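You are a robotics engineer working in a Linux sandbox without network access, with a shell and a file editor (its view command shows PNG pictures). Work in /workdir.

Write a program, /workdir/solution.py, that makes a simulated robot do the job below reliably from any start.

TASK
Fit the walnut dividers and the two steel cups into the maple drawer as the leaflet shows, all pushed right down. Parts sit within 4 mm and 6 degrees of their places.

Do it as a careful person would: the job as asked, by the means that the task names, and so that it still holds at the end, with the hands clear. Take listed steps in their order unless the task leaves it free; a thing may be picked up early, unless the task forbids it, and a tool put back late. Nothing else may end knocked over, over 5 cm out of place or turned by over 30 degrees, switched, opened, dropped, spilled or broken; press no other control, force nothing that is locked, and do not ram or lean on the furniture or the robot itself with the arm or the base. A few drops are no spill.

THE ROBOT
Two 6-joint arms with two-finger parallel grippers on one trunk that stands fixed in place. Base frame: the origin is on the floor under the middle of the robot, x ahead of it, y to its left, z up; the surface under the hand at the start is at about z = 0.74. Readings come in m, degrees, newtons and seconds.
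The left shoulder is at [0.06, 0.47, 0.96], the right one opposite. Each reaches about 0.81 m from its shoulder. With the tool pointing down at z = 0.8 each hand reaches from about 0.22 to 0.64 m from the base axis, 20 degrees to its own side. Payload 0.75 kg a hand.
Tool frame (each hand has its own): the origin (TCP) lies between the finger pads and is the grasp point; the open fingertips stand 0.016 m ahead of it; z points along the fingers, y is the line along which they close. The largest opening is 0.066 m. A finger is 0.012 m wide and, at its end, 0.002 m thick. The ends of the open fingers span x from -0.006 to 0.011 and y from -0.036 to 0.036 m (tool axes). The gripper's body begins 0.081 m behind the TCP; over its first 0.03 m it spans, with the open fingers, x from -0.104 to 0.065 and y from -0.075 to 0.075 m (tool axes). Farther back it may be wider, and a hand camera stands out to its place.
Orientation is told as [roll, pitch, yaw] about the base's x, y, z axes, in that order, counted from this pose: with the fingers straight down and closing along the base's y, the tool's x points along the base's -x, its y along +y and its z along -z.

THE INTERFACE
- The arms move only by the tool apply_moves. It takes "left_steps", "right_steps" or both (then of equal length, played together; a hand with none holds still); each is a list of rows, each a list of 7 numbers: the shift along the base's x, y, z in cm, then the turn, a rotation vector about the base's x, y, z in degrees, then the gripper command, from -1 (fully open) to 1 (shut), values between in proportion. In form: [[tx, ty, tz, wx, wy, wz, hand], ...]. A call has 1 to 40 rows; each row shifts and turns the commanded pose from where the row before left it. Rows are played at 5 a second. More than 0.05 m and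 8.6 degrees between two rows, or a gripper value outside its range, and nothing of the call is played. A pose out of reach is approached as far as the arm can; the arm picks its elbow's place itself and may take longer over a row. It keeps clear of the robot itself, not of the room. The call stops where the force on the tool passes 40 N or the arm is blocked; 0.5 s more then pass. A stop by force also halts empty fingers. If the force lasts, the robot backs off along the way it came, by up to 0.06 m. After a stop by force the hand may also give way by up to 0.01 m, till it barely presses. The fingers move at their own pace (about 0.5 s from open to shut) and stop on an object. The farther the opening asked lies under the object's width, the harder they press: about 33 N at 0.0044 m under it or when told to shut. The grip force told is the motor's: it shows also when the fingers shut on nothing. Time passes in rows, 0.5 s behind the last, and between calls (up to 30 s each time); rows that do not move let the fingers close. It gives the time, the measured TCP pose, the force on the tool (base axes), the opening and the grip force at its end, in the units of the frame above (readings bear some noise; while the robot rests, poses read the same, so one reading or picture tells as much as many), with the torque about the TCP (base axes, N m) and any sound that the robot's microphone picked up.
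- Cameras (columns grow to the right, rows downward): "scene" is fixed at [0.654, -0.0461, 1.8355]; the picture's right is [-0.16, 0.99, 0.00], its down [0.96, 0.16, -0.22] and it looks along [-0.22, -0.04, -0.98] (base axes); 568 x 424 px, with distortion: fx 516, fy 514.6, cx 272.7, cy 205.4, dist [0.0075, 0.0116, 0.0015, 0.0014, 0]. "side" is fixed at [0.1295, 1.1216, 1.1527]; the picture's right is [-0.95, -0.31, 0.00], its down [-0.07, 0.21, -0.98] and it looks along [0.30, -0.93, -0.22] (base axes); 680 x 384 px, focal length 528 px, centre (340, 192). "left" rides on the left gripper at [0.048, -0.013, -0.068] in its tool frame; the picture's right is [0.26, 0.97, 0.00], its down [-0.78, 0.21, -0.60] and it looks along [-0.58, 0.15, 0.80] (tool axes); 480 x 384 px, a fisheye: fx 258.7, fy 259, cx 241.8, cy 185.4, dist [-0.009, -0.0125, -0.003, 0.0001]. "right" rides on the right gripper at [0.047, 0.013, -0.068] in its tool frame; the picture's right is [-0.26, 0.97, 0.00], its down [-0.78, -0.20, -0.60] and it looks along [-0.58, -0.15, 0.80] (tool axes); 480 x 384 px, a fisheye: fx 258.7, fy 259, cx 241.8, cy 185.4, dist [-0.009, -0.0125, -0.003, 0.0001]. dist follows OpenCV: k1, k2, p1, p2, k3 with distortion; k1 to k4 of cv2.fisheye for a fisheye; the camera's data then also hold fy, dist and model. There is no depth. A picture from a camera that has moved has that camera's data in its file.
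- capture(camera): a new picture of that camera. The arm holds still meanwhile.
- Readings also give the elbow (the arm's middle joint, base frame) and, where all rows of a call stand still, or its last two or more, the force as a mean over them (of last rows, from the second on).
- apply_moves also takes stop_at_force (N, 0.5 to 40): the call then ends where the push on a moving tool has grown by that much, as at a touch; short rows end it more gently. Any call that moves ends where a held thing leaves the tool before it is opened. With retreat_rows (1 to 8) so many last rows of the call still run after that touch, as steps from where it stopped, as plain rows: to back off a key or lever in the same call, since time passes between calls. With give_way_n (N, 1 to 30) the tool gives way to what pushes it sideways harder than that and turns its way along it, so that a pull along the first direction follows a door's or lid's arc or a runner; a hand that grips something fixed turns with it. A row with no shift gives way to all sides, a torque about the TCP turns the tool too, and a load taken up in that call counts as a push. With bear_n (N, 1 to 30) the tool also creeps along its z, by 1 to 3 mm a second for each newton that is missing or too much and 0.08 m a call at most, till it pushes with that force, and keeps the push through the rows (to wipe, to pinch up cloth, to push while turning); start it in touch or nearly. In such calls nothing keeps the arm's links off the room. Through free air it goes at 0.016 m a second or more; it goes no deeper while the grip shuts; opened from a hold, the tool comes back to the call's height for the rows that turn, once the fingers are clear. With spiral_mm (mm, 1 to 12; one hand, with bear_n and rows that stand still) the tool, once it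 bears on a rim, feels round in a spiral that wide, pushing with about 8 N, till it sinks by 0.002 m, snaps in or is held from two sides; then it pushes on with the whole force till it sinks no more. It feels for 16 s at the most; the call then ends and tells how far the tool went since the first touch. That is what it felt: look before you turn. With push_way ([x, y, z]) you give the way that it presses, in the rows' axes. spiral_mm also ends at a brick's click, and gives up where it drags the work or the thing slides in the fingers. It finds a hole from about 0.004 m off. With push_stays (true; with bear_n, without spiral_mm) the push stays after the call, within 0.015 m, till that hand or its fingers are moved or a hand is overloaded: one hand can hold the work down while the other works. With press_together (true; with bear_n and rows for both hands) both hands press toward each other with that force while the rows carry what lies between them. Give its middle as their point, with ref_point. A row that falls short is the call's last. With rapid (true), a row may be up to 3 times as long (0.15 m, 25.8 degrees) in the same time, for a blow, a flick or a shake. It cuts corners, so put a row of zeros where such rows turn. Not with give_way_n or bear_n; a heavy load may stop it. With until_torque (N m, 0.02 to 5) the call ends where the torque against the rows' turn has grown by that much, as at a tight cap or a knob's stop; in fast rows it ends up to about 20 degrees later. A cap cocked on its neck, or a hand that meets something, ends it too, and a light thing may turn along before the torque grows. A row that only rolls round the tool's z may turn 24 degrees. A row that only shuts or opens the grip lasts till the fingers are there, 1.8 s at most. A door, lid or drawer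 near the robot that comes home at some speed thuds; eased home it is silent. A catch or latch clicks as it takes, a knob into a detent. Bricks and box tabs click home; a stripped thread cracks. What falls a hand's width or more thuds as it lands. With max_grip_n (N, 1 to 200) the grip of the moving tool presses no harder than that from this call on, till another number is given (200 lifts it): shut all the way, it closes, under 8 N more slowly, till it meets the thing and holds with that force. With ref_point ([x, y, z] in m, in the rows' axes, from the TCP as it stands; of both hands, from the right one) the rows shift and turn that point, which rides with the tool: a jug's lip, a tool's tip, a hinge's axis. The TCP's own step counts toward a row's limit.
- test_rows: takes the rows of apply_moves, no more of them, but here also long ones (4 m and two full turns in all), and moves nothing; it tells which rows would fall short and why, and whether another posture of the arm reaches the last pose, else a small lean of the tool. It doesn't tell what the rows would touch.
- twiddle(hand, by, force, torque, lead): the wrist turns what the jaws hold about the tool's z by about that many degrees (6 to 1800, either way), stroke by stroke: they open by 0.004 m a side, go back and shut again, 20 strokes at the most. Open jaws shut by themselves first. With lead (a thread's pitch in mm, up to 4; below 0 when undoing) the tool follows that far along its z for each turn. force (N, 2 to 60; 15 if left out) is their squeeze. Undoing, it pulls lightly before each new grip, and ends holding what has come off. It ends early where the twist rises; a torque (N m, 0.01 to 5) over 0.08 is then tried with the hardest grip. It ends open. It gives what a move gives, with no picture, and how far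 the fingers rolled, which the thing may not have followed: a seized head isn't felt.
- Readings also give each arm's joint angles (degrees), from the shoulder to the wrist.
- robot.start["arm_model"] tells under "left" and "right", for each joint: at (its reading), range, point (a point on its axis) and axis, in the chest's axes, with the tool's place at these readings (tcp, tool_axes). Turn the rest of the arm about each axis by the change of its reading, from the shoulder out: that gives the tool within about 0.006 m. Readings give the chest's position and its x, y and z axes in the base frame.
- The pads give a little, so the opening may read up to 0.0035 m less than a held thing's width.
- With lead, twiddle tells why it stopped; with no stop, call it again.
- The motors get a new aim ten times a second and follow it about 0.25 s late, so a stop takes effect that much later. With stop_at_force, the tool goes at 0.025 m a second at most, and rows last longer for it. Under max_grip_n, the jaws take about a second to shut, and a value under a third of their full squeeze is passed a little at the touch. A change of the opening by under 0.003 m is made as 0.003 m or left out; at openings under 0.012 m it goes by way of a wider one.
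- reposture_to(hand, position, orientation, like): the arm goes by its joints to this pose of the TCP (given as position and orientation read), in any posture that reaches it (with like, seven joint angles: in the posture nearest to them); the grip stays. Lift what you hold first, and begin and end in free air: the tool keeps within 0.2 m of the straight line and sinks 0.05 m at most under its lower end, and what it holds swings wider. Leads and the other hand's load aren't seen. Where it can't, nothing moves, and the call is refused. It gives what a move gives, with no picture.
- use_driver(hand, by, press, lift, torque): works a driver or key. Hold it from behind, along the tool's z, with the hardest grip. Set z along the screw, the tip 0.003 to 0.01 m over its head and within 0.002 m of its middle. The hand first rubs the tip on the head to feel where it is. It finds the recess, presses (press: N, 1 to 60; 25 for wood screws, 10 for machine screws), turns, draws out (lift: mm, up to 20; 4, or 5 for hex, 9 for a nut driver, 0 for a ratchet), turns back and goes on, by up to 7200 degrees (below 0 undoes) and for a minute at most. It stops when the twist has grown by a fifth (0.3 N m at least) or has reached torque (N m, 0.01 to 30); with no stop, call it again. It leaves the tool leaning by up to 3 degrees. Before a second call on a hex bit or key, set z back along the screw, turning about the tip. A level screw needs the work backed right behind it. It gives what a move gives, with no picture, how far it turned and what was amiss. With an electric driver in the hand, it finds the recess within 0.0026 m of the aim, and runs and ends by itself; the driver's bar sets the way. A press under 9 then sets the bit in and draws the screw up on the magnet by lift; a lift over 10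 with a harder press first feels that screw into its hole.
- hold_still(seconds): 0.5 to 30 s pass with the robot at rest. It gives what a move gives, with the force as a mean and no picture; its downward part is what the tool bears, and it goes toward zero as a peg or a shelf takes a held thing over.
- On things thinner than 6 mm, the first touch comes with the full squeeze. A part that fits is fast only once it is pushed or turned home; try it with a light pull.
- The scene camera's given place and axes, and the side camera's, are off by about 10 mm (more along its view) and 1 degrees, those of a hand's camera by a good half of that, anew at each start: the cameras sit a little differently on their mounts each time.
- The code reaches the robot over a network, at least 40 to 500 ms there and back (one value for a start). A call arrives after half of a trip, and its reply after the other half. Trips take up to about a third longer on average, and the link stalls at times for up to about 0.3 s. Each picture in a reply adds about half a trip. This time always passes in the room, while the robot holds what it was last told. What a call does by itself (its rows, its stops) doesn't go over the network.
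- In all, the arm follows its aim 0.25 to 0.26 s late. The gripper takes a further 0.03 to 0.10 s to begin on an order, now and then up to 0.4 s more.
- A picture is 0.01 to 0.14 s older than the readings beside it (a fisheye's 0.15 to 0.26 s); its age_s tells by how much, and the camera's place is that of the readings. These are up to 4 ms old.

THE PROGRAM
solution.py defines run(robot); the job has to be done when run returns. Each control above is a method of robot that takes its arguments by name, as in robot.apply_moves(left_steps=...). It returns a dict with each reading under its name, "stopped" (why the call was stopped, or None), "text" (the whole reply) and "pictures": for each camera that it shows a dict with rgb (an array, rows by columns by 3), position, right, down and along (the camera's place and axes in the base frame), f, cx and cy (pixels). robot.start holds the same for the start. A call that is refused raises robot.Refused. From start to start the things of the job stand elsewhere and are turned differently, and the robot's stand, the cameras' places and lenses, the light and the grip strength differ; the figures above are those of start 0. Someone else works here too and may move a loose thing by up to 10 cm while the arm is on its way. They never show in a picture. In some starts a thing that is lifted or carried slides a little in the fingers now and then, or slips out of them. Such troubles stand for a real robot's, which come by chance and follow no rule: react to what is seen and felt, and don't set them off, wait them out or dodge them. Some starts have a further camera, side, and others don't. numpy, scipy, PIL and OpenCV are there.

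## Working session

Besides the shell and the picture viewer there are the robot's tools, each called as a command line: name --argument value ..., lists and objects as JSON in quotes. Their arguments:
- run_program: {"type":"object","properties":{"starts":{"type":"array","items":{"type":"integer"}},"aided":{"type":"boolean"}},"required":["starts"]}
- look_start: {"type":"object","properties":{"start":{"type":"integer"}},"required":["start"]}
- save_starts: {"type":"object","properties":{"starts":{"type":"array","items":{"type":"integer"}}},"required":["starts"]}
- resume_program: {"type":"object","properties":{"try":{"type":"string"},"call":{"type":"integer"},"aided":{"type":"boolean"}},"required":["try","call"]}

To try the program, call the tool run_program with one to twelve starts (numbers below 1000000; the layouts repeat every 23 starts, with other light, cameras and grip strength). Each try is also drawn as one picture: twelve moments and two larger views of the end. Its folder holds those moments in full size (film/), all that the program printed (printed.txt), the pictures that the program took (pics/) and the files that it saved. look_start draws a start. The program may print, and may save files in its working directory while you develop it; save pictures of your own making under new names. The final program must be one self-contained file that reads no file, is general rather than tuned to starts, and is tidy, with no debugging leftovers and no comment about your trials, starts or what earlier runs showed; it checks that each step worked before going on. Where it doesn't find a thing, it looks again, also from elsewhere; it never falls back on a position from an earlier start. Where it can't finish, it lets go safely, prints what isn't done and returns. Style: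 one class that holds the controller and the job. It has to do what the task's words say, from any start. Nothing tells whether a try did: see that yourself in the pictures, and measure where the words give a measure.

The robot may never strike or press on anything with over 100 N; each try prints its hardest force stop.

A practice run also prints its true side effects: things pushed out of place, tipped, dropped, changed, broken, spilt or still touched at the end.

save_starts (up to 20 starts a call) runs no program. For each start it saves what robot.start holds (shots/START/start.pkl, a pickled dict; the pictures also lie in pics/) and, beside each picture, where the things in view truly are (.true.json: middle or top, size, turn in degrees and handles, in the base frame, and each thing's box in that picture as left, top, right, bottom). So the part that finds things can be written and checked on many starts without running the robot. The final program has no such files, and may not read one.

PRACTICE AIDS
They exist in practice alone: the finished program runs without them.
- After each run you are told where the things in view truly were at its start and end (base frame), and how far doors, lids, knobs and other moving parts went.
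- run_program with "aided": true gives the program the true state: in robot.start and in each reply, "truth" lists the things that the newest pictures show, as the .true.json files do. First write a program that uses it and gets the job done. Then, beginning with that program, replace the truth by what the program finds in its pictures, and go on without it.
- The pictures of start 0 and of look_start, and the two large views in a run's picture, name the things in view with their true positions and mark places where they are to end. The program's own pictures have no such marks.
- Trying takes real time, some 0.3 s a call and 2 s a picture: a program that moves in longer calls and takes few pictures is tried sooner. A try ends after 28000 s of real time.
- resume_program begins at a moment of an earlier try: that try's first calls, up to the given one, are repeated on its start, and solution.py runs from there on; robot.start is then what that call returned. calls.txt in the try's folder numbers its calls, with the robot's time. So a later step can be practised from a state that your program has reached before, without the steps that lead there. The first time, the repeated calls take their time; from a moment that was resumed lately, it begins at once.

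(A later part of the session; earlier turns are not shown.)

```bash
cd /workdir && cat src/c_eyes.py src/c_find.py
```

```text
    # Seeing: the things' modelled edges are fitted to the edges in a picture.

    def shoot(self, camera, picture=None):
        """Takes a picture and scales its colours so that lit maple has a green of 1."""
        picture = picture or self.robot.capture(camera=camera.name)["pictures"][camera.name]
        image = cv2.GaussianBlur(picture["rgb"].astype(np.float32), (0, 0), 0.7)
        colours = image[::3, ::3].reshape(-1, 3)
        red, yellow = -np.diff(np.log(colours + 3)).T
        maple = (red > 0.05) & (red < 0.36) & (yellow > 0.25) & (yellow < 0.66) & (yellow > 1.25 * red) & (colours[:, 1] > 70)
        if camera.gain is None or maple.mean() > 0.15:
            camera.gain = np.full(3, 140.0)
            if maple.sum() > 200:
                maple &= yellow > np.percentile(yellow[maple], 80) - 0.14
                green = np.percentile(colours[maple, 1], 85)
                maple &= colours[:, 1] > 0.75 * green
                camera.gain = green * np.exp([np.median(red[maple]) - 0.18, 0, 0.38 - np.median(yellow[maple])])
        if camera.parent:
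            clear = self.finger_mask(picture, camera.local, camera.parent.gap)
            self.doubt[camera.parent.slot, camera.parent.slot] += np.eye(6) * (0.03 * DEG) ** 2
        else:
            clear = np.pad(np.ones(np.subtract(image.shape[:2], 8), bool), 4)
        return Record(camera=camera, picture=picture, clear=clear, gap=camera.parent and camera.parent.gap,
                      image=image / camera.gain.astype(np.float32))

    @staticmethod
    def finger_mask(picture, mount, gap):
        """Which pixels of a hand camera are free of its fingers and of the lens's rim."""
        clear = np.zeros(picture["rgb"].shape[:2], np.uint8)
        cv2.circle(clear, (round(picture["cx"]), round(picture["cy"])), round(1.02 * picture["f"]), 1, -1)
        blade = [(6.5, 1.1, 16), (6.5, 0, 16), (-2.4, 0, 14.4), (17, 23, -36), (17, 6, -36), (-26, 6, -45), (-26, 23, -45)]
        knuckle = [(18 + 11 * np.cos(a), y, -50 + 11 * np.sin(a)) for a in np.arange(12) * np.pi / 6 for y in (6, 26)]
        root = [(x, y, z) for x in (-27, 14) for y in (6, 25) for z in (-45, -85)]
        for hull in map(np.array, (blade, knuckle, root)):
            dense = (hull[:, None, None] + (hull - hull[:, None])[:, :, None] * np.linspace(0, 1, 5)[:, None]).reshape(-1, 3)
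            for side in (-1, 1):
                pixels = project(picture, apply(inverse(mount), (dense * MM + [0, gap / 2, 0]) * [1, side, 1]))
                cv2.fillConvexPoly(clear, cv2.convexHull(np.round(pixels).astype(np.int32)), 0)
        return cv2.erode(clear, np.ones((9, 9), np.uint8), borderValue=0) > 0

    def calibrate(self, camera, shots):
        """Shifts a hand camera's estimate until the fingers' modelled outlines lie on those in its pictures."""
        lines = np.array([[[8.18, 4.81, 11.88], [13.93, 15.75, -15.21]], [[-4.34, 0.69, 9.61], [-15.13, 3.58, -21.25]]]) * MM
        for reach, shifts, turns in ((70, 8, 1), (50, 8, 1), (35, 6, 0.7), (20, 4, 0.5), (8, 1.5, 0.3), (4, 0.5, 0.2)):
            offsets, back, slopes, strengths = np.arange(-reach - 4, reach + 4.01, 0.5), inverse(camera.local), [], []
            for shot, side in product(shots, (1, -1)):
                ends = (lines + [0, shot.gap / 2, 0]) * [1, side, 1]
                way = np.repeat(ends[:, 1] - ends[:, 0], 16, 0)
                points = np.repeat(ends[:, 0], 16, 0) + way * np.tile(np.linspace(0, 1, 16), 2)[:, None]
                pixels, ahead, inside, *moved = (project(shot.picture, apply(back, each)) for each in (
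                    points, points + 0.01 * way, ends.mean((0, 1)), *(points - 1e-5 * np.eye(3)[:, None])))
                normal = (ahead - pixels)[:, ::-1] * [-1, 1]
                normal *= (np.sign((normal * (pixels - inside)).sum(1)) / np.linalg.norm(normal, axis=1))[:, None]
                slope = ((np.array(moved) - pixels) * normal).sum(2).T / 1e-5
                slopes.append(np.c_[slope, np.cross(points, slope)])
                colours = cv2.remap(shot.image, (pixels[:, None] + offsets[:, None] * normal[:, None]).astype(np.float32), None,
                                    cv2.INTER_LINEAR, borderMode=cv2.BORDER_REPLICATE)
                change = np.linalg.norm(np.gradient(colours, axis=1), axis=2)
                peak = (change > np.roll(change, 1, 1)) & (change >= np.roll(change, -1, 1)) & (np.abs(offsets) <= reach)
                dark = self.materials(colours)[AIR]
                strengths.append(peak * ramp(change, 0.01, 0.05) * np.roll(dark, 6, 1) * (1 - np.roll(dark, -6, 1)))
            deviations = np.repeat([shifts * MM, turns * DEG], 3)
            camera.local = motion(deviations * self.search(np.vstack(slopes) * deviations, offsets, np.vstack(strengths))) @ camera.local
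        self.refresh()
        for shot in shots:
            shot.clear = self.finger_mask(shot.picture, camera.local, shot.gap)

    @staticmethod
    def materials(colours):
        """How well colours suit each material; the first entry is for the dark robot."""
        logs = np.log(colours + 0.025)
        light, red, yellow = logs[..., 1], logs[..., 0] - logs[..., 1], logs[..., 1] - logs[..., 2]
        hue, blur = red - yellow * (0.8 - 0.33 * np.minimum(yellow, 1.2)), 0.06 * ramp(light, -1.2, -2.4)
        maple = ramp(yellow, 0.14, 0.27) * ramp(hue - blur, 0.04, -0.02) * ramp(light, -3.0, -2.3)
        walnut = ramp(red, 0.04, 0.1) * ramp(hue + blur, -0.035, 0.015) * ramp(light + 1.5 * np.minimum(red, 0.4), 0.45, 0.15)
        paint = ramp(yellow, 0.36, 0.24) * ramp(light, -1.1, -0.7) * ramp(red, -0.09, -0.03)
        steel = ramp(yellow, 0.42, 0.28) * ramp(red, 0.3, 0.2)
        dark = ramp(light, -0.7, -1.0) * ramp(red + yellow, 0.5, 0.35)
        return np.stack([dark, maple, walnut, paint, steel])

    @staticmethod
    def finish(thing, hit, axis):
        """Material and rough brightness of points on a thing's faces, which are square to its given axes."""
        x, y, z = np.abs(hit.T) / MM
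        upward = np.abs(thing.pose[2, axis]) > 0.7
        if thing.kind == "drawer":
            paint = hit[:, 0] / MM < 0.01 - HALF_U - WALL
            beyond = np.maximum(x - HALF_U, y - HALF_V)
            groove = (z < RIM - 0.01) & (beyond > 0.01) & (beyond < WALL / 2)
            shade = np.where(groove, 0.4, np.where(upward, np.where(z > 20, 1.0, 0.8), 0.62))
            return np.where(paint, PAINT, MAPLE), np.where(paint, np.where(upward, 1.4, 0.9), shade)
        if thing.kind == "cup":
            return STEEL, np.where((axis == 2) & (z > 30), 1.2, 0.4 + 0.3 * (upward & (axis < 2)))
        if thing.kind not in PART_SIZES:
            return MAPLE if thing.kind in RESTS else AIR, 0
        groove = (y < 5.9) & (x < 150) & (thing.kind == "long")
        return WALNUT, np.where(upward & ((z > 24) | (axis < 2)), 0.38 - 0.2 * groove * (axis < 2), np.where(groove, 0.15, 0.21))

    def surfaces(self, camera, targets, more=()):
        """For rays from a camera through targets: distance, material, shade and face number of the first hit."""
        nearest = np.full(len(targets), np.inf)
        material, shade, face, grazing = (np.zeros(len(targets), kind) for kind in (int, float, float, bool))
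        things = [self.drawer, *self.parts, *more, camera.parent and self.other(camera.parent)]
        for number, thing in enumerate(filter(None, things)):
            back = inverse(thing.pose)
            start = apply(back, camera.pose[:3, 3])
            way = apply(back, targets) - start
            slope = 1 / np.where(np.abs(way) < 1e-12, 1e-12, way).T[:, :, None]
            low, high = (thing.shape.boxes - start).transpose(1, 2, 0)[:, :, None]
            enter = np.minimum(low * slope, high * slope)
            near = enter.max(0)
            near[(near > np.maximum(low * slope, high * slope).min(0)) | (near < 0)] = np.inf
            box = near.argmin(1)
            rays = np.flatnonzero(near[np.arange(len(box)), box] < nearest)
            nearest[rays] = near[rays, box[rays]]
            axis = enter[:, rays, box[rays]].argmax(0)
            hit = start + way[rays] * nearest[rays, None]
            face[rays] = 10 * number + 3 * axis + 1.5 + hit[np.arange(len(rays)), axis]
            material[rays], shade[rays] = self.finish(thing, hit, axis)
            grazing[rays] = (np.abs(way[rays, axis]) < 0.17 * np.linalg.norm(way[rays], axis=1)) & (material[rays] == WALNUT)
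        return nearest, material, shade, face, grazing

    def outline(self, shot, bodies, spacing):
        """The edge points of bodies that the camera should see, and what should lie on either side of them."""
        points = np.vstack([apply(body.pose, body.shape.points) for body in bodies])
        ways, outs = np.hstack([np.array([body.shape.ways, body.shape.outs]) @ body.pose[:3, :3].T for body in bodies])
        labels = np.concatenate([body.shape.labels + 1000 * i for i, body in enumerate(bodies)])
        ranks = np.concatenate([body.shape.ranks for body in bodies])
        back, origin = inverse(shot.camera.pose), shot.camera.pose[:3, 3]
        pixels = project(shot.picture, apply(back, points))
        tangent = project(shot.picture, apply(back, points + 1.5 * MM * ways)) - pixels
        step = np.linalg.norm(tangent, axis=1) + 1e-9
        column, row = np.clip(np.round(pixels), 0, np.array(shot.clear.shape[::-1]) - 1).astype(int).T
        keep = shot.clear[row, column] & (step > 0.25) & (ranks % np.clip(np.round(spacing / step), 1, 50) == 0)
        keep[keep] = self.surfaces(shot.camera, points[keep])[0] > 0.998
        points, labels, pixels, tangent = points[keep], labels[keep], pixels[keep], tangent[keep] / step[keep, None]
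        normal = tangent[:, ::-1] * [-1, 1]
        slope = np.stack([((project(shot.picture, apply(back, points + 1e-5 * e)) - pixels) * normal).sum(1)
                          for e in np.eye(3)], 1) / 1e-5
        probes = points + np.array([-2.6, -0.3, 0.3, 2.6])[:, None, None] * slope / (slope ** 2).sum(1)[:, None]
        _, material, shade, face, grazing = (v.reshape(4, -1) for v in self.surfaces(shot.camera, probes.reshape(-1, 3)))
        same = np.abs(np.diff(face, axis=0)) < 1e-5
        real = ((material[0] != material[3]) | (np.abs(shade[0] - shade[3]) > 0.05)) & ~same[1]
        sweep, moves = np.c_[slope, np.cross(points - origin, slope)], np.zeros((len(points), len(self.doubt)))
        for i, body in enumerate(bodies):
            moves[labels // 1000 == i] = sweep[labels // 1000 == i] @ (self.levers(body, origin) - self.levers(shot.camera, origin))
        scale, radius = np.linalg.norm(slope, axis=1), np.array([body.shape.radius for body in bodies])[labels // 1000]
        inset = radius * scale * np.interp((outs[keep] * slope).sum(1) / scale, (-2, -1, -0.6, 0.6, 1, 2), (-1, 0, -0.15, 0.15, 0, 1))
        edges = dict(pixels=pixels - inset[:, None] * normal, tangent=tangent, normal=normal, labels=labels, moves=moves,
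                     alone=same[0] & same[2] & ~grazing.any(0), faint=grazing.any(0), scale=scale, material=material[::3].T,
                     sign=np.sign(shade[3] - shade[0]) * ~(grazing | np.isin(material, (AIR, STEEL)))[::3].any(0))
        return Record(**{name: values[real] for name, values in edges.items()})

    def candidates(self, shot, edges, reach):
        """Offsets across each edge point, the strength of fitting picture edges there, and how much a lack of them tells."""
        offsets = np.arange(-reach - 3, reach + 3.01, 0.5)
        places = (edges.pixels[:, None, None] + offsets[:, None, None] * edges.normal[:, None, None]
                  + np.arange(-2, 3)[:, None] * edges.tangent[:, None, None]).astype(np.float32)
        places = places.reshape(len(places), -1, 2)
        colours = cv2.remap(shot.image, places, None, cv2.INTER_LINEAR, borderMode=cv2.BORDER_REPLICATE)
        colours = colours.reshape(len(places), len(offsets), 5, 3).mean(2)
        clear = cv2.remap(shot.clear.astype(np.uint8), places[:, 2::5], None, cv2.INTER_NEAREST)
        level = gaussian_filter1d(colours.mean(2), 5, axis=1) + 0.12
        change = np.gradient(colours, 0.5, axis=1)
        bright = change.mean(2)
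        tint = np.linalg.norm(change - bright[..., None] * colours / (colours.mean(2, keepdims=True) + 0.02), axis=2)
        unknown = np.isin(edges.material, (AIR, STEEL))
        mixed = edges.material[:, :1] != edges.material[:, 1:]
        response = np.hypot(bright, np.where(mixed, 1, 0.5) * tint)
        suits, rows, sides = self.materials(colours), np.arange(len(places)), []
        for side, roll in ((0, 5), (1, -5)):
            own, other = edges.material[:, side], edges.material[:, 1 - side]
            suit = np.where((own == AIR)[:, None], 1 - 0.7 * suits[other, rows] * (other != STEEL)[:, None], suits[own, rows])
            sides.append(np.roll(0.15 + 0.85 * suit, roll, 1))
        fitting = sides[0] * sides[1]
        before, after = np.roll(response, 1, 1), np.roll(response, -1, 1)
        peak = (response > before) & (response >= after) & (np.abs(offsets) <= reach) & (clear > 0)
        peak &= response > 0.6 * np.maximum(np.roll(response, 4, 1), np.roll(response, -4, 1))
        contrast = (response / level / 0.03) ** 2
        strength = peak * contrast / (1 + contrast) * fitting * np.where(edges.sign[:, None] * bright < 0, np.where(mixed, 0.8, 0.45), 1)
        exact = offsets + 0.25 * (before - after) / np.minimum(before - 2 * response + after, -1e-9)
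        middle = len(offsets) // 2
        hidden = ((suits[0][:, [middle - 5, middle + 5]] > 0.5) & ~unknown).any(1)
        telling = ~hidden * np.where(edges.faint, 0.3, 1 - 0.7 * fitting[:, middle] * ~unknown.all(1))
        return offsets, strength, np.where(peak, exact, 0), telling

    @staticmethod
    def search(moves, offsets, strength):
        """The step, in standard deviations, that puts the most edge points on picture edges."""
        _, sizes, basis = np.linalg.svd(moves / np.sqrt(len(moves)), full_matrices=False)
        basis = basis[:np.clip((sizes > 0.4).sum(), 1, 7)]
        moves, size, rows = moves @ basis.T, len(basis), np.arange(len(moves))
        products = (moves[:, :, None] * moves[:, None]).reshape(len(moves), -1)
        tables = {}
        for blur in (5.0, 3.0, 1.8, 1.0):
            mass, pull = (gaussian_filter1d(values, 2 * blur, axis=1, mode="constant") * 5 * blur
                          for values in (strength, strength * offsets))
            tables[blur] = mass, pull / (mass + 1e-9)

        def cells(guesses):
            return np.clip(np.round((guesses @ moves.T - offsets[0]) * 2), 0, len(offsets) - 1).astype(int)

        def best(guesses, blur, count):
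            scores = np.minimum(tables[blur][0][rows, cells(guesses)], 1).sum(1) - 1.5 * (guesses ** 2).sum(1)
            return guesses[np.argsort(-scores)[:count]]

        def improve(guesses, blurs):
            for blur in blurs:
                index = cells(guesses)
                mass, pull = (table[rows, index] for table in tables[blur])
                weight = mass / (mass + 0.25) / (3 * blur) ** 2
                normal = (weight @ products).reshape(-1, size, size) + np.eye(size)
                guesses = np.linalg.solve(normal, ((weight * pull) @ moves)[..., None])[..., 0]
            return guesses

        random = np.random.default_rng(0)
        soft = np.linalg.cholesky(np.linalg.inv(moves.T @ moves / len(moves) / 16 + np.eye(size)))
        guesses = np.vstack([np.zeros(size), best(random.normal(size=(1500, size)), 3.0, 120)])
        guesses = np.vstack([improve(guesses[:40], (5.0, 5.0)), guesses])
        for _ in range(3):
            leaders = best(improve(guesses, (3.0, 3.0, 1.8, 1.8, 1.8, 1.0, 1.0)), 1.0, 12)
            guesses = np.vstack([leaders, np.repeat(leaders, 9, 0) + random.normal(size=(108, size)) @ soft.T])
        return leaders[0] @ basis

    def fit(self, shot, bodies):
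        """Corrects the estimate by the edges of bodies in a picture, and gives the share of them that is there."""
        root, total = np.linalg.cholesky(self.doubt + 1e-14 * np.eye(len(self.doubt))), np.zeros(len(self.doubt))
        unit = np.eye(len(total))
        for stage in ("wide", "near", 2.5, 1.5, 1.5):
            edges = self.outline(shot, bodies, 7 if isinstance(stage, str) else 4.5)
            if len(edges.pixels) < 10:
                return 0.0
            moves = edges.moves @ root
            if isinstance(stage, str):
                scope = unit if stage == "wide" else np.linalg.cholesky(np.linalg.inv(unit + moves.T @ moves / len(moves) / 25))
                reach = int(np.clip(2.5 * np.percentile(np.linalg.norm(moves @ scope, axis=1), 80) + 2, 4, 45))
                step = scope @ self.search(moves @ scope, *self.candidates(shot, edges, reach)[:2])
            else:
                _, strength, exact, telling = self.candidates(shot, edges, 3)
                choice = (strength * np.exp(-0.5 * (exact / stage) ** 2)).argmax(1)
                found, offset = (values[np.arange(len(choice)), choice] for values in (strength, exact))
                _, edge, crowd = np.unique(edges.labels, return_inverse=True, return_counts=True)
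                bevel = np.hypot(0.12, 0.2 * MM * edges.scale)
                trust = found ** 2 * np.where(edges.alone, 1, 0.15) / (0.45 ** 2 + crowd[edge] * bevel ** 2)
                step = np.zeros(len(total))
                for _ in range(4):
                    miss = offset - moves @ step
                    weighted = moves.T * trust / (1 + (miss / (0.35 + bevel) / stage) ** 2) ** 2
                    step = np.linalg.solve(weighted @ moves + unit, weighted @ offset - total)
                hit = (found > 0.25) & (np.abs(miss) < 0.8 + 1.5 * bevel)
            self.nudge(root @ step)
            total += step
        self.doubt = root @ np.linalg.solve(weighted @ moves + unit, root.T)
        return hit.sum() / (np.maximum(hit, telling).sum() + 3)

    # Finding: a thing's pattern is slid and turned over the picture, as it looks from straight above.

    def cues(self, shot, height):
        """What a picture shows on the chart's cells at a height in mm, as maps from 0 to 1."""
        points = apply(inverse(shot.camera.pose), CHART + [0, 0, height * MM])
        pixels = project(shot.picture, points).astype(np.float32)
        colours = cv2.remap(shot.image, pixels, None, cv2.INTER_LINEAR)
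        seen = cv2.remap(shot.clear.astype(np.uint8), pixels, None, cv2.INTER_NEAREST) * (points[..., 2] > 0)
        suits, logs = self.materials(colours), np.log(colours + 0.025)
        blue = (logs[..., 2] - logs[..., 0]) * seen
        usual = np.percentile(blue[(seen > 0) & (colours[..., 1] > 0.3)], 94)
        nearby = cv2.blur(cv2.dilate(cv2.blur(blue, (7, 7)), np.ones((25, 25), np.uint8)), (15, 15))
        table = ramp(blue - np.clip(nearby, usual - 0.12, usual), -0.17, -0.06) * ramp(logs[..., 1], -1.4, -1.05)
        ridge = cv2.morphologyEx(logs[..., 1], cv2.MORPH_TOPHAT, np.ones((5, 5), np.uint8))
        maps = dict(wood=np.maximum(suits[MAPLE], suits[WALNUT]), walnut=suits[WALNUT],
                    paint=suits[PAINT] * (1 - table), steel=suits[STEEL] * (1 - table), rim=suits[STEEL] * ramp(ridge, 0.05, 0.6),
                    table=table, seen=1.0)
        return {name: values * seen for name, values in maps.items()}

    def pattern(self, thing):
        """Layers of cue, height, margin and rectangles (middles and half sizes), in mm, and the turns to try."""
        u, v = HALF_U + WALL, HALF_V + WALL
        if thing.kind == "drawer":
            return [("wood", 70, 18, [(0, 0, u, v)]), ("paint", 95, 18, [(-u - 9, 0, 10, 137)])], range(0, 360, 4)
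        if thing.kind == "cup":
            return [("steel", 55, 20, [(0, 0, 28, 28)]),
                    ("rim", 72, 7, [(26, 0, 2, 27), (-26, 0, 2, 27), (0, 26, 27, 2), (0, -26, 27, 2)])], range(0, 90, 5)
        bars = [(*part.local[:2, 3] / MM, PART_SIZES[part.kind][0] / 2, 7) for part in self.family(thing)]
        return [("walnut", 42, 16, bars), ("wood", 6, 15, [(0, 0, *RESTS[thing.kind][0])] + bars)], range(0, 360, 4)

    def vacant(self, shot, thing, height):
        """Which cells of the chart, at a height in mm, lie over the table and are seen clear of the other things."""
        back, free = inverse(shot.camera.pose), np.ones(shot.clear.shape, np.float32)
        for other in self.things:
            for body in {other, *self.family(other)} - {thing}:
                corners = apply(back @ body.pose, np.array([corner for box in body.shape.boxes for corner in product(*box.T)]))
                cv2.fillConvexPoly(free, cv2.convexHull(project(shot.picture, corners).astype(np.int32)), float(other is thing))
        pixels = project(shot.picture, apply(back, CHART + [0, 0, height * MM])).astype(np.float32)
        return cv2.remap(free, pixels, None, cv2.INTER_NEAREST) * self.on_table(CHART, -20 * MM)

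    def on_table(self, points, margin):
        low, high = self.table_top
        return ((points[..., :2] > low + margin) & (points[..., :2] < high - margin)).all(-1)

    def sightings(self, shot, thing):
        """The few level poses on the table at which a thing's pattern stands out most."""
        layers, yaws = self.pattern(thing)
        vacant, scores = self.vacant(shot, thing, layers[0][1]), np.ones((len(yaws), *CHART.shape[:2]), np.float32)
        for cue, height, margin, rectangles in layers:
            values = self.cues(shot, height)[cue].astype(np.float32)
            middles, halves = np.array(rectangles).reshape(-1, 2, 2).transpose(1, 0, 2)
            reach = int((np.linalg.norm(np.abs(middles) + halves, axis=1).max() + margin) * MM / CELL)
            cells = np.moveaxis(np.mgrid[-reach:reach + 1, -reach:reach + 1], 0, -1) * CELL / MM
            for score, yaw in zip(scores, yaws):
                outside = (np.abs((cells @ turn(z=yaw * DEG)[:2, :2])[:, :, None] - middles) - halves).max(3).min(2)
                inside = ramp(outside, 1.5, -1.5)
                band = (1 - inside) * (outside < margin)
                score *= np.maximum(cv2.filter2D(values, -1, inside / inside.sum() - band / band.sum()), 0.01)
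                if cue == layers[0][0]:
                    score *= ramp(cv2.filter2D(vacant, -1, inside / inside.sum()), 0.5, 0.85)
        poses, least = [], max(0.5 * scores.max(), 0.015)
        while len(poses) < 4 and scores.max() > least:
            index, row, column = np.unravel_index(scores.argmax(), scores.shape)
            poses.append(shift(*CHART[row, column]) @ turn(z=yaws[index] * DEG) @ shift(z=-thing.shape.boxes[:, 0, 2].min()))
            self.last_scores.append(scores.max())
            alike = np.abs((np.subtract(yaws, yaws[index]) + 180) % 360 - 180) < 100
            scores[alike, max(row - 12, 0):row + 13, max(column - 12, 0):column + 13] = 0
        return poses

    def outline_table(self, shot):
        """Puts the table where its outline holds the most blue."""
        blue = cv2.boxFilter(self.cues(shot, 0)["table"] ** 2, -1, np.round(TABLE_SIZE[::-1] / CELL).astype(int), borderType=cv2.BORDER_CONSTANT)
        self.table_top = CHART.reshape(-1, 3)[blue.argmax(), :2] + np.outer((-0.5, 0.5), TABLE_SIZE)

    def place_leaflet(self, shot):
        """Stands the leaflet beyond the drawer, where its outline parts paper from the rest most clearly."""
        corners = np.array([(55, -210, 265), (-97, -210, 0), (-97, 210, 0), (55, 210, 265)]) * MM
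        border, middle = np.linspace(corners, np.roll(corners, 1, 0), 16).reshape(-1, 3), corners.mean(0)
        points = np.vstack([middle + (border - middle) * scale for scale in (0.94, 0.975, 1.025, 1.06)])
        poses = np.array([shift(*self.drawer.pose[:2, 3], TABLE) @ shift(x, y) @ turn(z=yaw * DEG) for x, y, yaw in
                          product(np.arange(0.22, 0.42, 0.008), np.arange(-0.25, 0.25, 0.01), range(-9, 10, 3))])
        seen = inverse(shot.camera.pose) @ poses
        pixels = project(shot.picture, points @ seen[:, :3, :3].transpose(0, 2, 1) + seen[:, None, :3, 3]).astype(np.float32)
        paper = cv2.remap(self.materials(shot.image)[PAINT], pixels, None, cv2.INTER_NEAREST, borderMode=cv2.BORDER_REPLICATE)
        scores = paper @ np.repeat([1, -1], len(points) // 2)
        self.last_scores = [scores.max() / len(points) * 2]
        self.things.append(self.add("leaflet", None, poses[scores.argmax()], 0, 0))

    def locate(self, thing, shot):
        """Puts a thing where a picture shows it best, with the camera's error; tells whether it was there."""
        before = self.remember()
        best, least = before, self.enough(thing) - 0.1
        for pose in self.sightings(shot, thing):
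            self.recall(before)
            self.settle(thing, None, pose, (4, 4, 0.3), (0.1, 0.1, 3))
            link = np.eye(len(self.doubt))
            link[thing.slot] += np.diag([1, 1, 0, 0, 0, 1]) @ np.linalg.solve(
                carry(pose, pose[:3, 3]), self.levers(shot.camera, pose[:3, 3]))
            self.doubt = link @ self.doubt @ link.T
            share = self.fit(shot, self.family(thing))
            if share > least:
                best, least = self.remember(), share + 0.12
            if least > 1:
                break
        self.recall(best)
        self.things += [thing] * (best is not before and thing not in self.things)
        return best is not before
```

```bash
cd /workdir && cat src/c_hunt.py src/d_move.py
```

```text
    # Hunting: poses of a fallen part are bred for how well they cover what the other things leave unexplained.

    def evidence(self, shot, part):
        """A camera's place, and for its rays to the chart's cells: their votes for a missing part, and how far they get."""
        more = [thing for thing in self.things if thing.kind in ("leaflet", *RESTS)]
        hits = [self.surfaces(shot.camera, cells.reshape(-1, 3), more)[:2] for cells in np.array_split(CHART, 30)]
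        nearest, material = np.hstack(hits).reshape(2, *CHART.shape[:2])
        cues, cue = self.cues(shot, 0), "steel" if part.kind == "cup" else "walnut"
        plain = np.where(nearest < 1, material == MAPLE, self.on_table(CHART, 5 * MM))
        votes = np.minimum(2 * cues[cue] - cues["seen"], cv2.erode(np.uint8(plain), np.ones((3, 3), np.uint8)))
        return shot.camera.pose[:3, 3], np.dstack([votes, np.minimum(nearest, 1.1)]).astype(np.float32)

    def rate(self, part, poses, views, hardness):
        """How many votes a part covers at each of poses, less for lying high or inside other things."""
        size = np.array(PART_SIZES[part.kind]) * MM
        counts, turned = np.ceil(size / (size.max() / 40 + 4 * MM)), poses[:, :3, :3].transpose(0, 2, 1)
        points, normals = [], []
        for normal in (*np.eye(3), *-np.eye(3)):
            face = list(product(*[[out / 2] if out else (np.arange(count) + 0.5) / count - 0.5 for out, count in zip(normal, counts)]))
            points += face
            normals += [normal * size[1] / size / len(face)] * len(face)
        points, normals = (points * size @ turned + poses[:, None, :3, 3]).astype(np.float32), (np.array(normals) @ turned).astype(np.float32)
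        scores = hardness * np.minimum(self.clearance(part.shape, poses, [part]) + MM, 0) - 2 * (poses[:, 2, 3] - TABLE)
        for eye, maps in views:
            rays = points - eye.astype(np.float32)
            way = np.maximum(rays[..., 2] / np.float32(TABLE - eye[2]), 0.2)
            cells = (rays[..., 1::-1] / way[..., None] + (eye - CHART[0, 0])[1::-1].astype(np.float32)) / CELL
            votes, nearest = np.moveaxis(cv2.remap(maps, cells, None, cv2.INTER_LINEAR), -1, 0)
            areas = np.maximum(-(normals * rays).sum(2), 0) / np.linalg.norm(rays, axis=2) / way ** 2
            scores += (areas * votes * (way < nearest + 0.005)).sum(1)
        return scores

    def hunt(self, part, views):
        """The best few distinct poses of a part in some views."""
        random, size, seeds = np.random.default_rng(0), np.array(PART_SIZES[part.kind]) * MM, []
        for eye, maps in views:
            odds = np.maximum(cv2.blur(maps[..., 0], (3, 3)), 0).ravel() ** 2 + 1e-9
            for cell in CHART.reshape(-1, 3)[random.choice(len(odds), 3000 // len(views), p=odds / odds.sum())]:
                lying = (turn(x=np.pi / 2), turn(), turn(y=np.pi / 2))[random.choice(3, p=(0.6, 0.3, 0.1))]
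                height = np.abs(lying[2, :3]) @ size / 2 + 0.08 * random.random() ** 3
                seeds.append(shift(*cell + (eye - cell) * height / (eye[2] - TABLE)) @ turn(z=random.uniform(0, np.pi))
                             @ turn(*random.normal(size=2) * 0.3 * random.random()) @ lying)
        poses = np.array(seeds)[np.argsort(-self.rate(part, np.array(seeds), views, 4))[:24]]
        for reach, hardness in zip(np.geomspace(24, 3, 24) * MM, np.geomspace(4, 30, 24)):
            steps = random.normal(size=(24, 50, 6)) * (random.random((24, 50, 6)) < 0.5) * np.linspace(0, reach, 50)[:, None]
            trials = np.tile(np.eye(4), (24, 50, 1, 1))
            trials[..., :3, 3] = steps[..., :3]
            trials[..., :3, :3] = Rotation.from_rotvec((steps[..., 3:] * spin(part.kind)).reshape(-1, 3)).as_matrix().reshape(24, 50, 3, 3)
            trials = poses[:, None] @ trials
            scores = self.rate(part, trials.reshape(-1, 4, 4), views, hardness).reshape(24, 50)
            poses = trials[np.arange(24), scores.argmax(1)]
        found, box = [], bulk([block(*PART_SIZES[part.kind])])
        corners = np.array(list(product(*box.boxes[0].T)))
        for pose in poses[np.argsort(-scores.max(1))]:
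            if all((np.abs(apply(inverse(other) @ pose, corners)) - size / 2).max() > 7 * MM for other in found):
                found.append(pose)
        self.last_scores = list(np.sort(scores.max(1))[::-1][:6])
        return found[:6]

    def identify(self, part, shots, views):
        """Puts a part where its edges suit two of three pictures best; tells whether it was found."""
        trials = [part.home, *[(self.drawer, place.local) for place in self.places if place.kind == part.kind and not place.part]]
        if part.kind == "cup":
            trials += [(None, pose) for shot in shots for pose in self.sightings(shot, part)[:2]]
        trials += [(None, each) for pose in self.hunt(part, views)
                   for each in sorted((pose, pose @ turn(x=np.pi)), key=lambda each: -each[2, 2])]
        before = self.remember()
        best, least = before, self.enough(part)
        for parent, local in trials:
            self.recall(before)
            self.settle(part, parent, local, 0.3, 0)
            self.loosen(part, 1.5 if parent else 4)
            shares = []
            for shot in shots:
                memory = self.remember()
                shares.append(self.fit(shot, [part]))
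                if shares[-1] < self.enough(part) - 0.1:
                    self.recall(memory)
            share = np.mean(sorted(shares)[1:])
            self.note(parent, part, shares)
            if share > least:
                best, least = self.remember(), share + (0.08 if parent else 0.01)
        self.recall(best)
        return best is not before

    def note(self, *what):
        pass

    def retrieve(self, part, scene):
        """Finds a stray part: where it was taken from, in a seat or lying anywhere on the table."""
        self.mislay(part)
        above = self.evidence(scene, part)
        for guess in (self.hunt(part, [above])[0], shift(*part.last[:2, 3], TABLE + 0.03), *[shift(0.45, y, TABLE) for y in (0, 0.3, -0.3)]):
            self.settle(part, None, guess, 0, 0)
            for arm in sorted(self.arms, key=lambda arm: arm.side * guess[1, 3]):
                self.watch(arm, guess[:3, 3], np.array([0.5, -0.5 * arm.side, -0.7]))
            self.settle(part, None, NOWHERE, 0, 0)
            shots = [self.shoot(arm.camera) for arm in self.arms]
            for shot in shots:
                self.confirm(shot, self.drawer, (0,))
            if self.identify(part, [*shots, scene], [above, *[self.evidence(shot, part) for shot in shots]]):
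                break
        else:
            raise Failure(f"a {NAMES[part.kind]} that was dropped or moved was not found")
        if part.parent:
            self.strays.remove(part)
        if part.parent is self.drawer:
            self.judge(part, min(self.places, key=lambda place: np.linalg.norm(place.local[:2, 3] - part.local[:2, 3])))
        for arm in self.arms:
            self.park(arm)

    def mislay(self, part):
        """Takes note that it is not known where a part is."""
        if part.pose[2, 3] > 0:
            part.last = part.pose
        self.things = [thing for thing in self.things if thing is not part]
        self.strays += [part] * (part not in self.strays)
        self.settle(part, None, NOWHERE, 0, 0)

    # Moving: paths are joint angles, and the commands make up for the joints' sag and friction.

    def send(self, arm, rows, **options):
        """Plays rows and takes in the readings; raises if the arm was stopped or lost what it held."""
        for first in range(0, len(rows), 40):
            reply = self.robot.apply_moves(**{arm.name + "_steps": [[*map(float, row), arm.grip] for row in rows[first:first + 40]]}, **options)
            for each in self.arms:
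                angles = backward(each, self.reading(reply, each.name))
                travel = np.abs(angles - each.angles) @ [1, 1, 1, 0.3, 0.5, 0.15]
                self.doubt[each.slot, each.slot] += np.eye(6) * (0.13 * DEG) ** 2 * travel
                each.angles, each.gap, each.force = angles, reply[each.name + "_finger_gap"], np.array(reply[each.name + "_wrist_force"])
            self.refresh()
            if reply["stopped"]:
                arm.aim = command(arm, arm.angles, 0)[0]
                raise Setback(f"the {arm.name} arm was stopped: {reply['stopped']}")

    def play(self, arm, path, pressing=False):
        """Moves an arm along a path, and learns from where it stops unless it may have been pressing."""
        rows, start, anchor, leads = [], arm.angles, arm.angles, arm.leads
        for angles in path - arm.errors:
            moved = np.abs(angles - anchor) > 0.06 * DEG
            leads, anchor = np.where(moved, np.sign(angles - anchor), leads), np.where(moved, angles, anchor)
            aim = command(arm, angles, leads)[0]
            twist = twist_between(arm.aim, aim) / np.repeat([0.01, DEG], 3)
            pieces = int(max(np.linalg.norm(twist[:3]) / 4.8, np.linalg.norm(twist[3:]) / 8.4)) + 1
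            rows += [twist / pieces] * pieces
            arm.aim = aim
        self.send(arm, rows + [np.zeros(6)])
        middle, friction = command(arm, arm.angles, 0)
        lags = np.clip((backward(arm, arm.aim) - backward(arm, middle)) / friction, -1, 1)
        arm.leads = np.where(np.abs(arm.angles - start) > friction, leads, lags)
        if not pressing:
            miss = twist_between(command(arm, arm.angles, arm.leads)[0], arm.aim)
            arm.bias = arm.bias + miss * (0.3 + 0.6 * ramp(np.linalg.norm(miss[:3]), 3.5 * MM, 8 * MM))

    def open_to(self, arm, gap):
        grip = float(np.clip(1 - 2 * gap / FULL_GAP, -1, 1))
        if grip != arm.grip:
            arm.grip = grip
            self.send(arm, [np.zeros(6)] * 2)

    def follow(self, arm, poses, pressing=False):
        """Takes the tool through poses; only on the way up may it leave them where its joints end."""
        path = backward(arm, poses)
        reached = np.clip(path, JOINT_RANGE[0] - 7 * DEG, JOINT_RANGE[1] + 5 * DEG)
        if (reached != path).any() and poses[-1, 2, 3] < arm.pose[2, 3] + 20 * MM:
            raise Setback(f"the {arm.name} arm does not reach")
        self.play(arm, reached, pressing)

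    def slide(self, arm, goal, step=20 * MM, pressing=False):
        """Takes the tool to goal along a straight line."""
        twist = twist_between(arm.pose, goal)
        count = int(max(np.linalg.norm(twist[:3]) / step, np.linalg.norm(twist[3:]) / (5 * DEG))) + 1
        self.follow(arm, np.array([motion(twist * (i + 1) / count, arm.pose[:3, 3]) @ arm.pose for i in range(count)]), pressing)

    def clearance(self, shape, poses, ignore=()):
        """The gap, up to 6 cm, between shape at each of poses and the things that are not in a hand."""
        gaps = np.full(len(poses), 60 * MM)
        for thing in self.nodes:
            if thing.shape and thing.kind != "hand" and thing not in ignore and thing.parent not in self.arms:
                hulls = [Record(boxes=np.array([[s.boxes[:, 0].min(0), s.boxes[:, 1].max(0)]])) for s in (shape, thing.shape)]
                near = distance(hulls[0], poses, hulls[1], thing.pose) < gaps
                if near.any():
                    gaps[near] = np.minimum(gaps[near], distance(shape, poses[near], thing.shape, thing.pose))
        return gaps

    def other(self, arm):
        return self.arms[arm is self.arms[0]]

    def apart(self, arm, path, drop=0.0):
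        """The gap between the two arms at each posture of path, with the other one so much lower."""
        other = self.other(arm)
        beside = self.pieces(other, [other.angles + other.errors])
        return np.min([distance(*own, shape, shift(z=-drop) @ poses[0])
                       for own, (shape, poses) in product(self.pieces(arm, path), beside)], 0)

    def pieces(self, arm, path):
        """The shapes of the hand, the forearm and the load, with their poses along path."""
        tools, _, forearms = map(np.array, zip(*[forward(arm, angles) for angles in path]))
        load = [(arm.held.shape, tools @ arm.held.local)] if arm.held else []
        return [(arm.shape, tools), (self.shapes["forearm"], forearms), *load]

    def room(self, arm, path):
        """The gap that an arm leaves to everything else at each posture of path."""
        return np.min([self.clearance(*piece) for piece in self.pieces(arm, path)] + [self.apart(arm, path)], 0)

    def travel(self, arm, goal):
        """Takes the tool to goal by the first of some joint paths that keeps clear of everything."""
        start, end = arm.angles + arm.errors, backward(arm, goal)
        other = self.other(arm)
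        if not other.held and min(self.apart(arm, [end]), self.apart(arm, [end], -0.1), self.apart(arm, [(start + end) / 2])) < 40 * MM:
            self.park(other)
        needed = min(25 * MM, 0.75 * self.room(arm, [start, end]).min())
        up, back = np.array([0, -12, 0, 0, 12, 0]) * DEG, np.array([0, -28, 35, 0, -7, 0]) * DEG
        random = np.random.default_rng(0)
        exits, entries = ([here, here + up, here + back, here + up + back, backward(arm, pose @ shift(z=-90 * MM))]
                          for here, pose in ((start, arm.pose), (end, goal)))
        detours = (start + end) / 2 + back + random.normal(size=(40, 6)) * [0.2, 0.2, 0.3, 0.4, 0.3, 1.0]
        routes = [[], *product(exits, entries), *product(detours), *product(exits[-1:], detours, entries[-1:])]
        paths = []
        for route in routes:
            stops, path = [start, *[np.clip(stop, *JOINT_RANGE) for stop in route], end], []
            for a, b in zip(stops, stops[1:]):
                path += list(np.linspace(a, b, int(np.linalg.norm((b - a) * [2.2, 2.2, 1.8, 1, 1.2, 1]) / (6.5 * DEG)) + 2)[1:])
            paths.append(np.array(path))
        for path in sorted(paths, key=len):
            if self.room(arm, path).min() >= needed:
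                return self.play(arm, path)
        raise Setback(f"the {arm.name} arm finds no free way")

    def park(self, arm):
        goal = shift(*arm.shoulder) @ shift(0.17, 0.1 * arm.side, 0.12) @ turn(y=np.pi)
        if np.linalg.norm(goal[:3, 3] - arm.pose[:3, 3]) > 50 * MM:
            self.travel(arm, goal)

    def watch(self, arm, target, facing, drop=0.0):
        """Takes an arm's camera to where it sees target along facing or against it, clear of the other arm's way down."""
        eye = shift(*arm.camera.local[:3, 3]) @ turn(x=arm.camera.local[1, 3] / 0.1, y=-14 * DEG)
        options = np.array(list(product(np.arange(0, 360, 15), (25, 38, 50), (0, 30, 150, 180, 210, 330), (0.2, 0.25, 0.31))))
        angles = np.c_[options[:, 0], 90 + options[:, 1], options[:, 2]]
        sights = np.tile(np.eye(4), (len(options), 1, 1))
        sights[:, :3, :3] = Rotation.from_euler("ZYZ", angles, degrees=True).as_matrix()
        sights[:, :3, 3] = target - options[:, 3:] * sights[:, :3, 2]
        tools = np.concatenate([sights @ inverse(eye), arm.pose[None]])
        sights, postures = tools @ eye, backward(arm, tools)
        lines = target - sights[:, :3, 3]
        ranges = np.linalg.norm(lines, axis=1)
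        costs = (strain(arm, tools) + 4 * (1 - np.abs(lines @ facing) / ranges) + 8 * np.abs(ranges - 0.2) + 2 * np.abs(sights[:, 2, 1])
                 + 20 * (1 - (lines * sights[:, :3, 2]).sum(1) / ranges) + 0.15 * np.linalg.norm(postures - arm.angles, axis=1))
        costs[-1] -= 0.6
        for index in np.argsort(costs)[:min(150, np.isfinite(costs).sum())]:
            posture = postures[index:index + 1]
            if min(self.room(arm, posture), self.apart(arm, posture, drop), self.apart(arm, posture, drop / 2)) > 35 * MM:
                if index < len(options):
                    self.open_to(arm, FULL_GAP)
                    self.travel(arm, tools[index])
                return
        self.park(arm)
```

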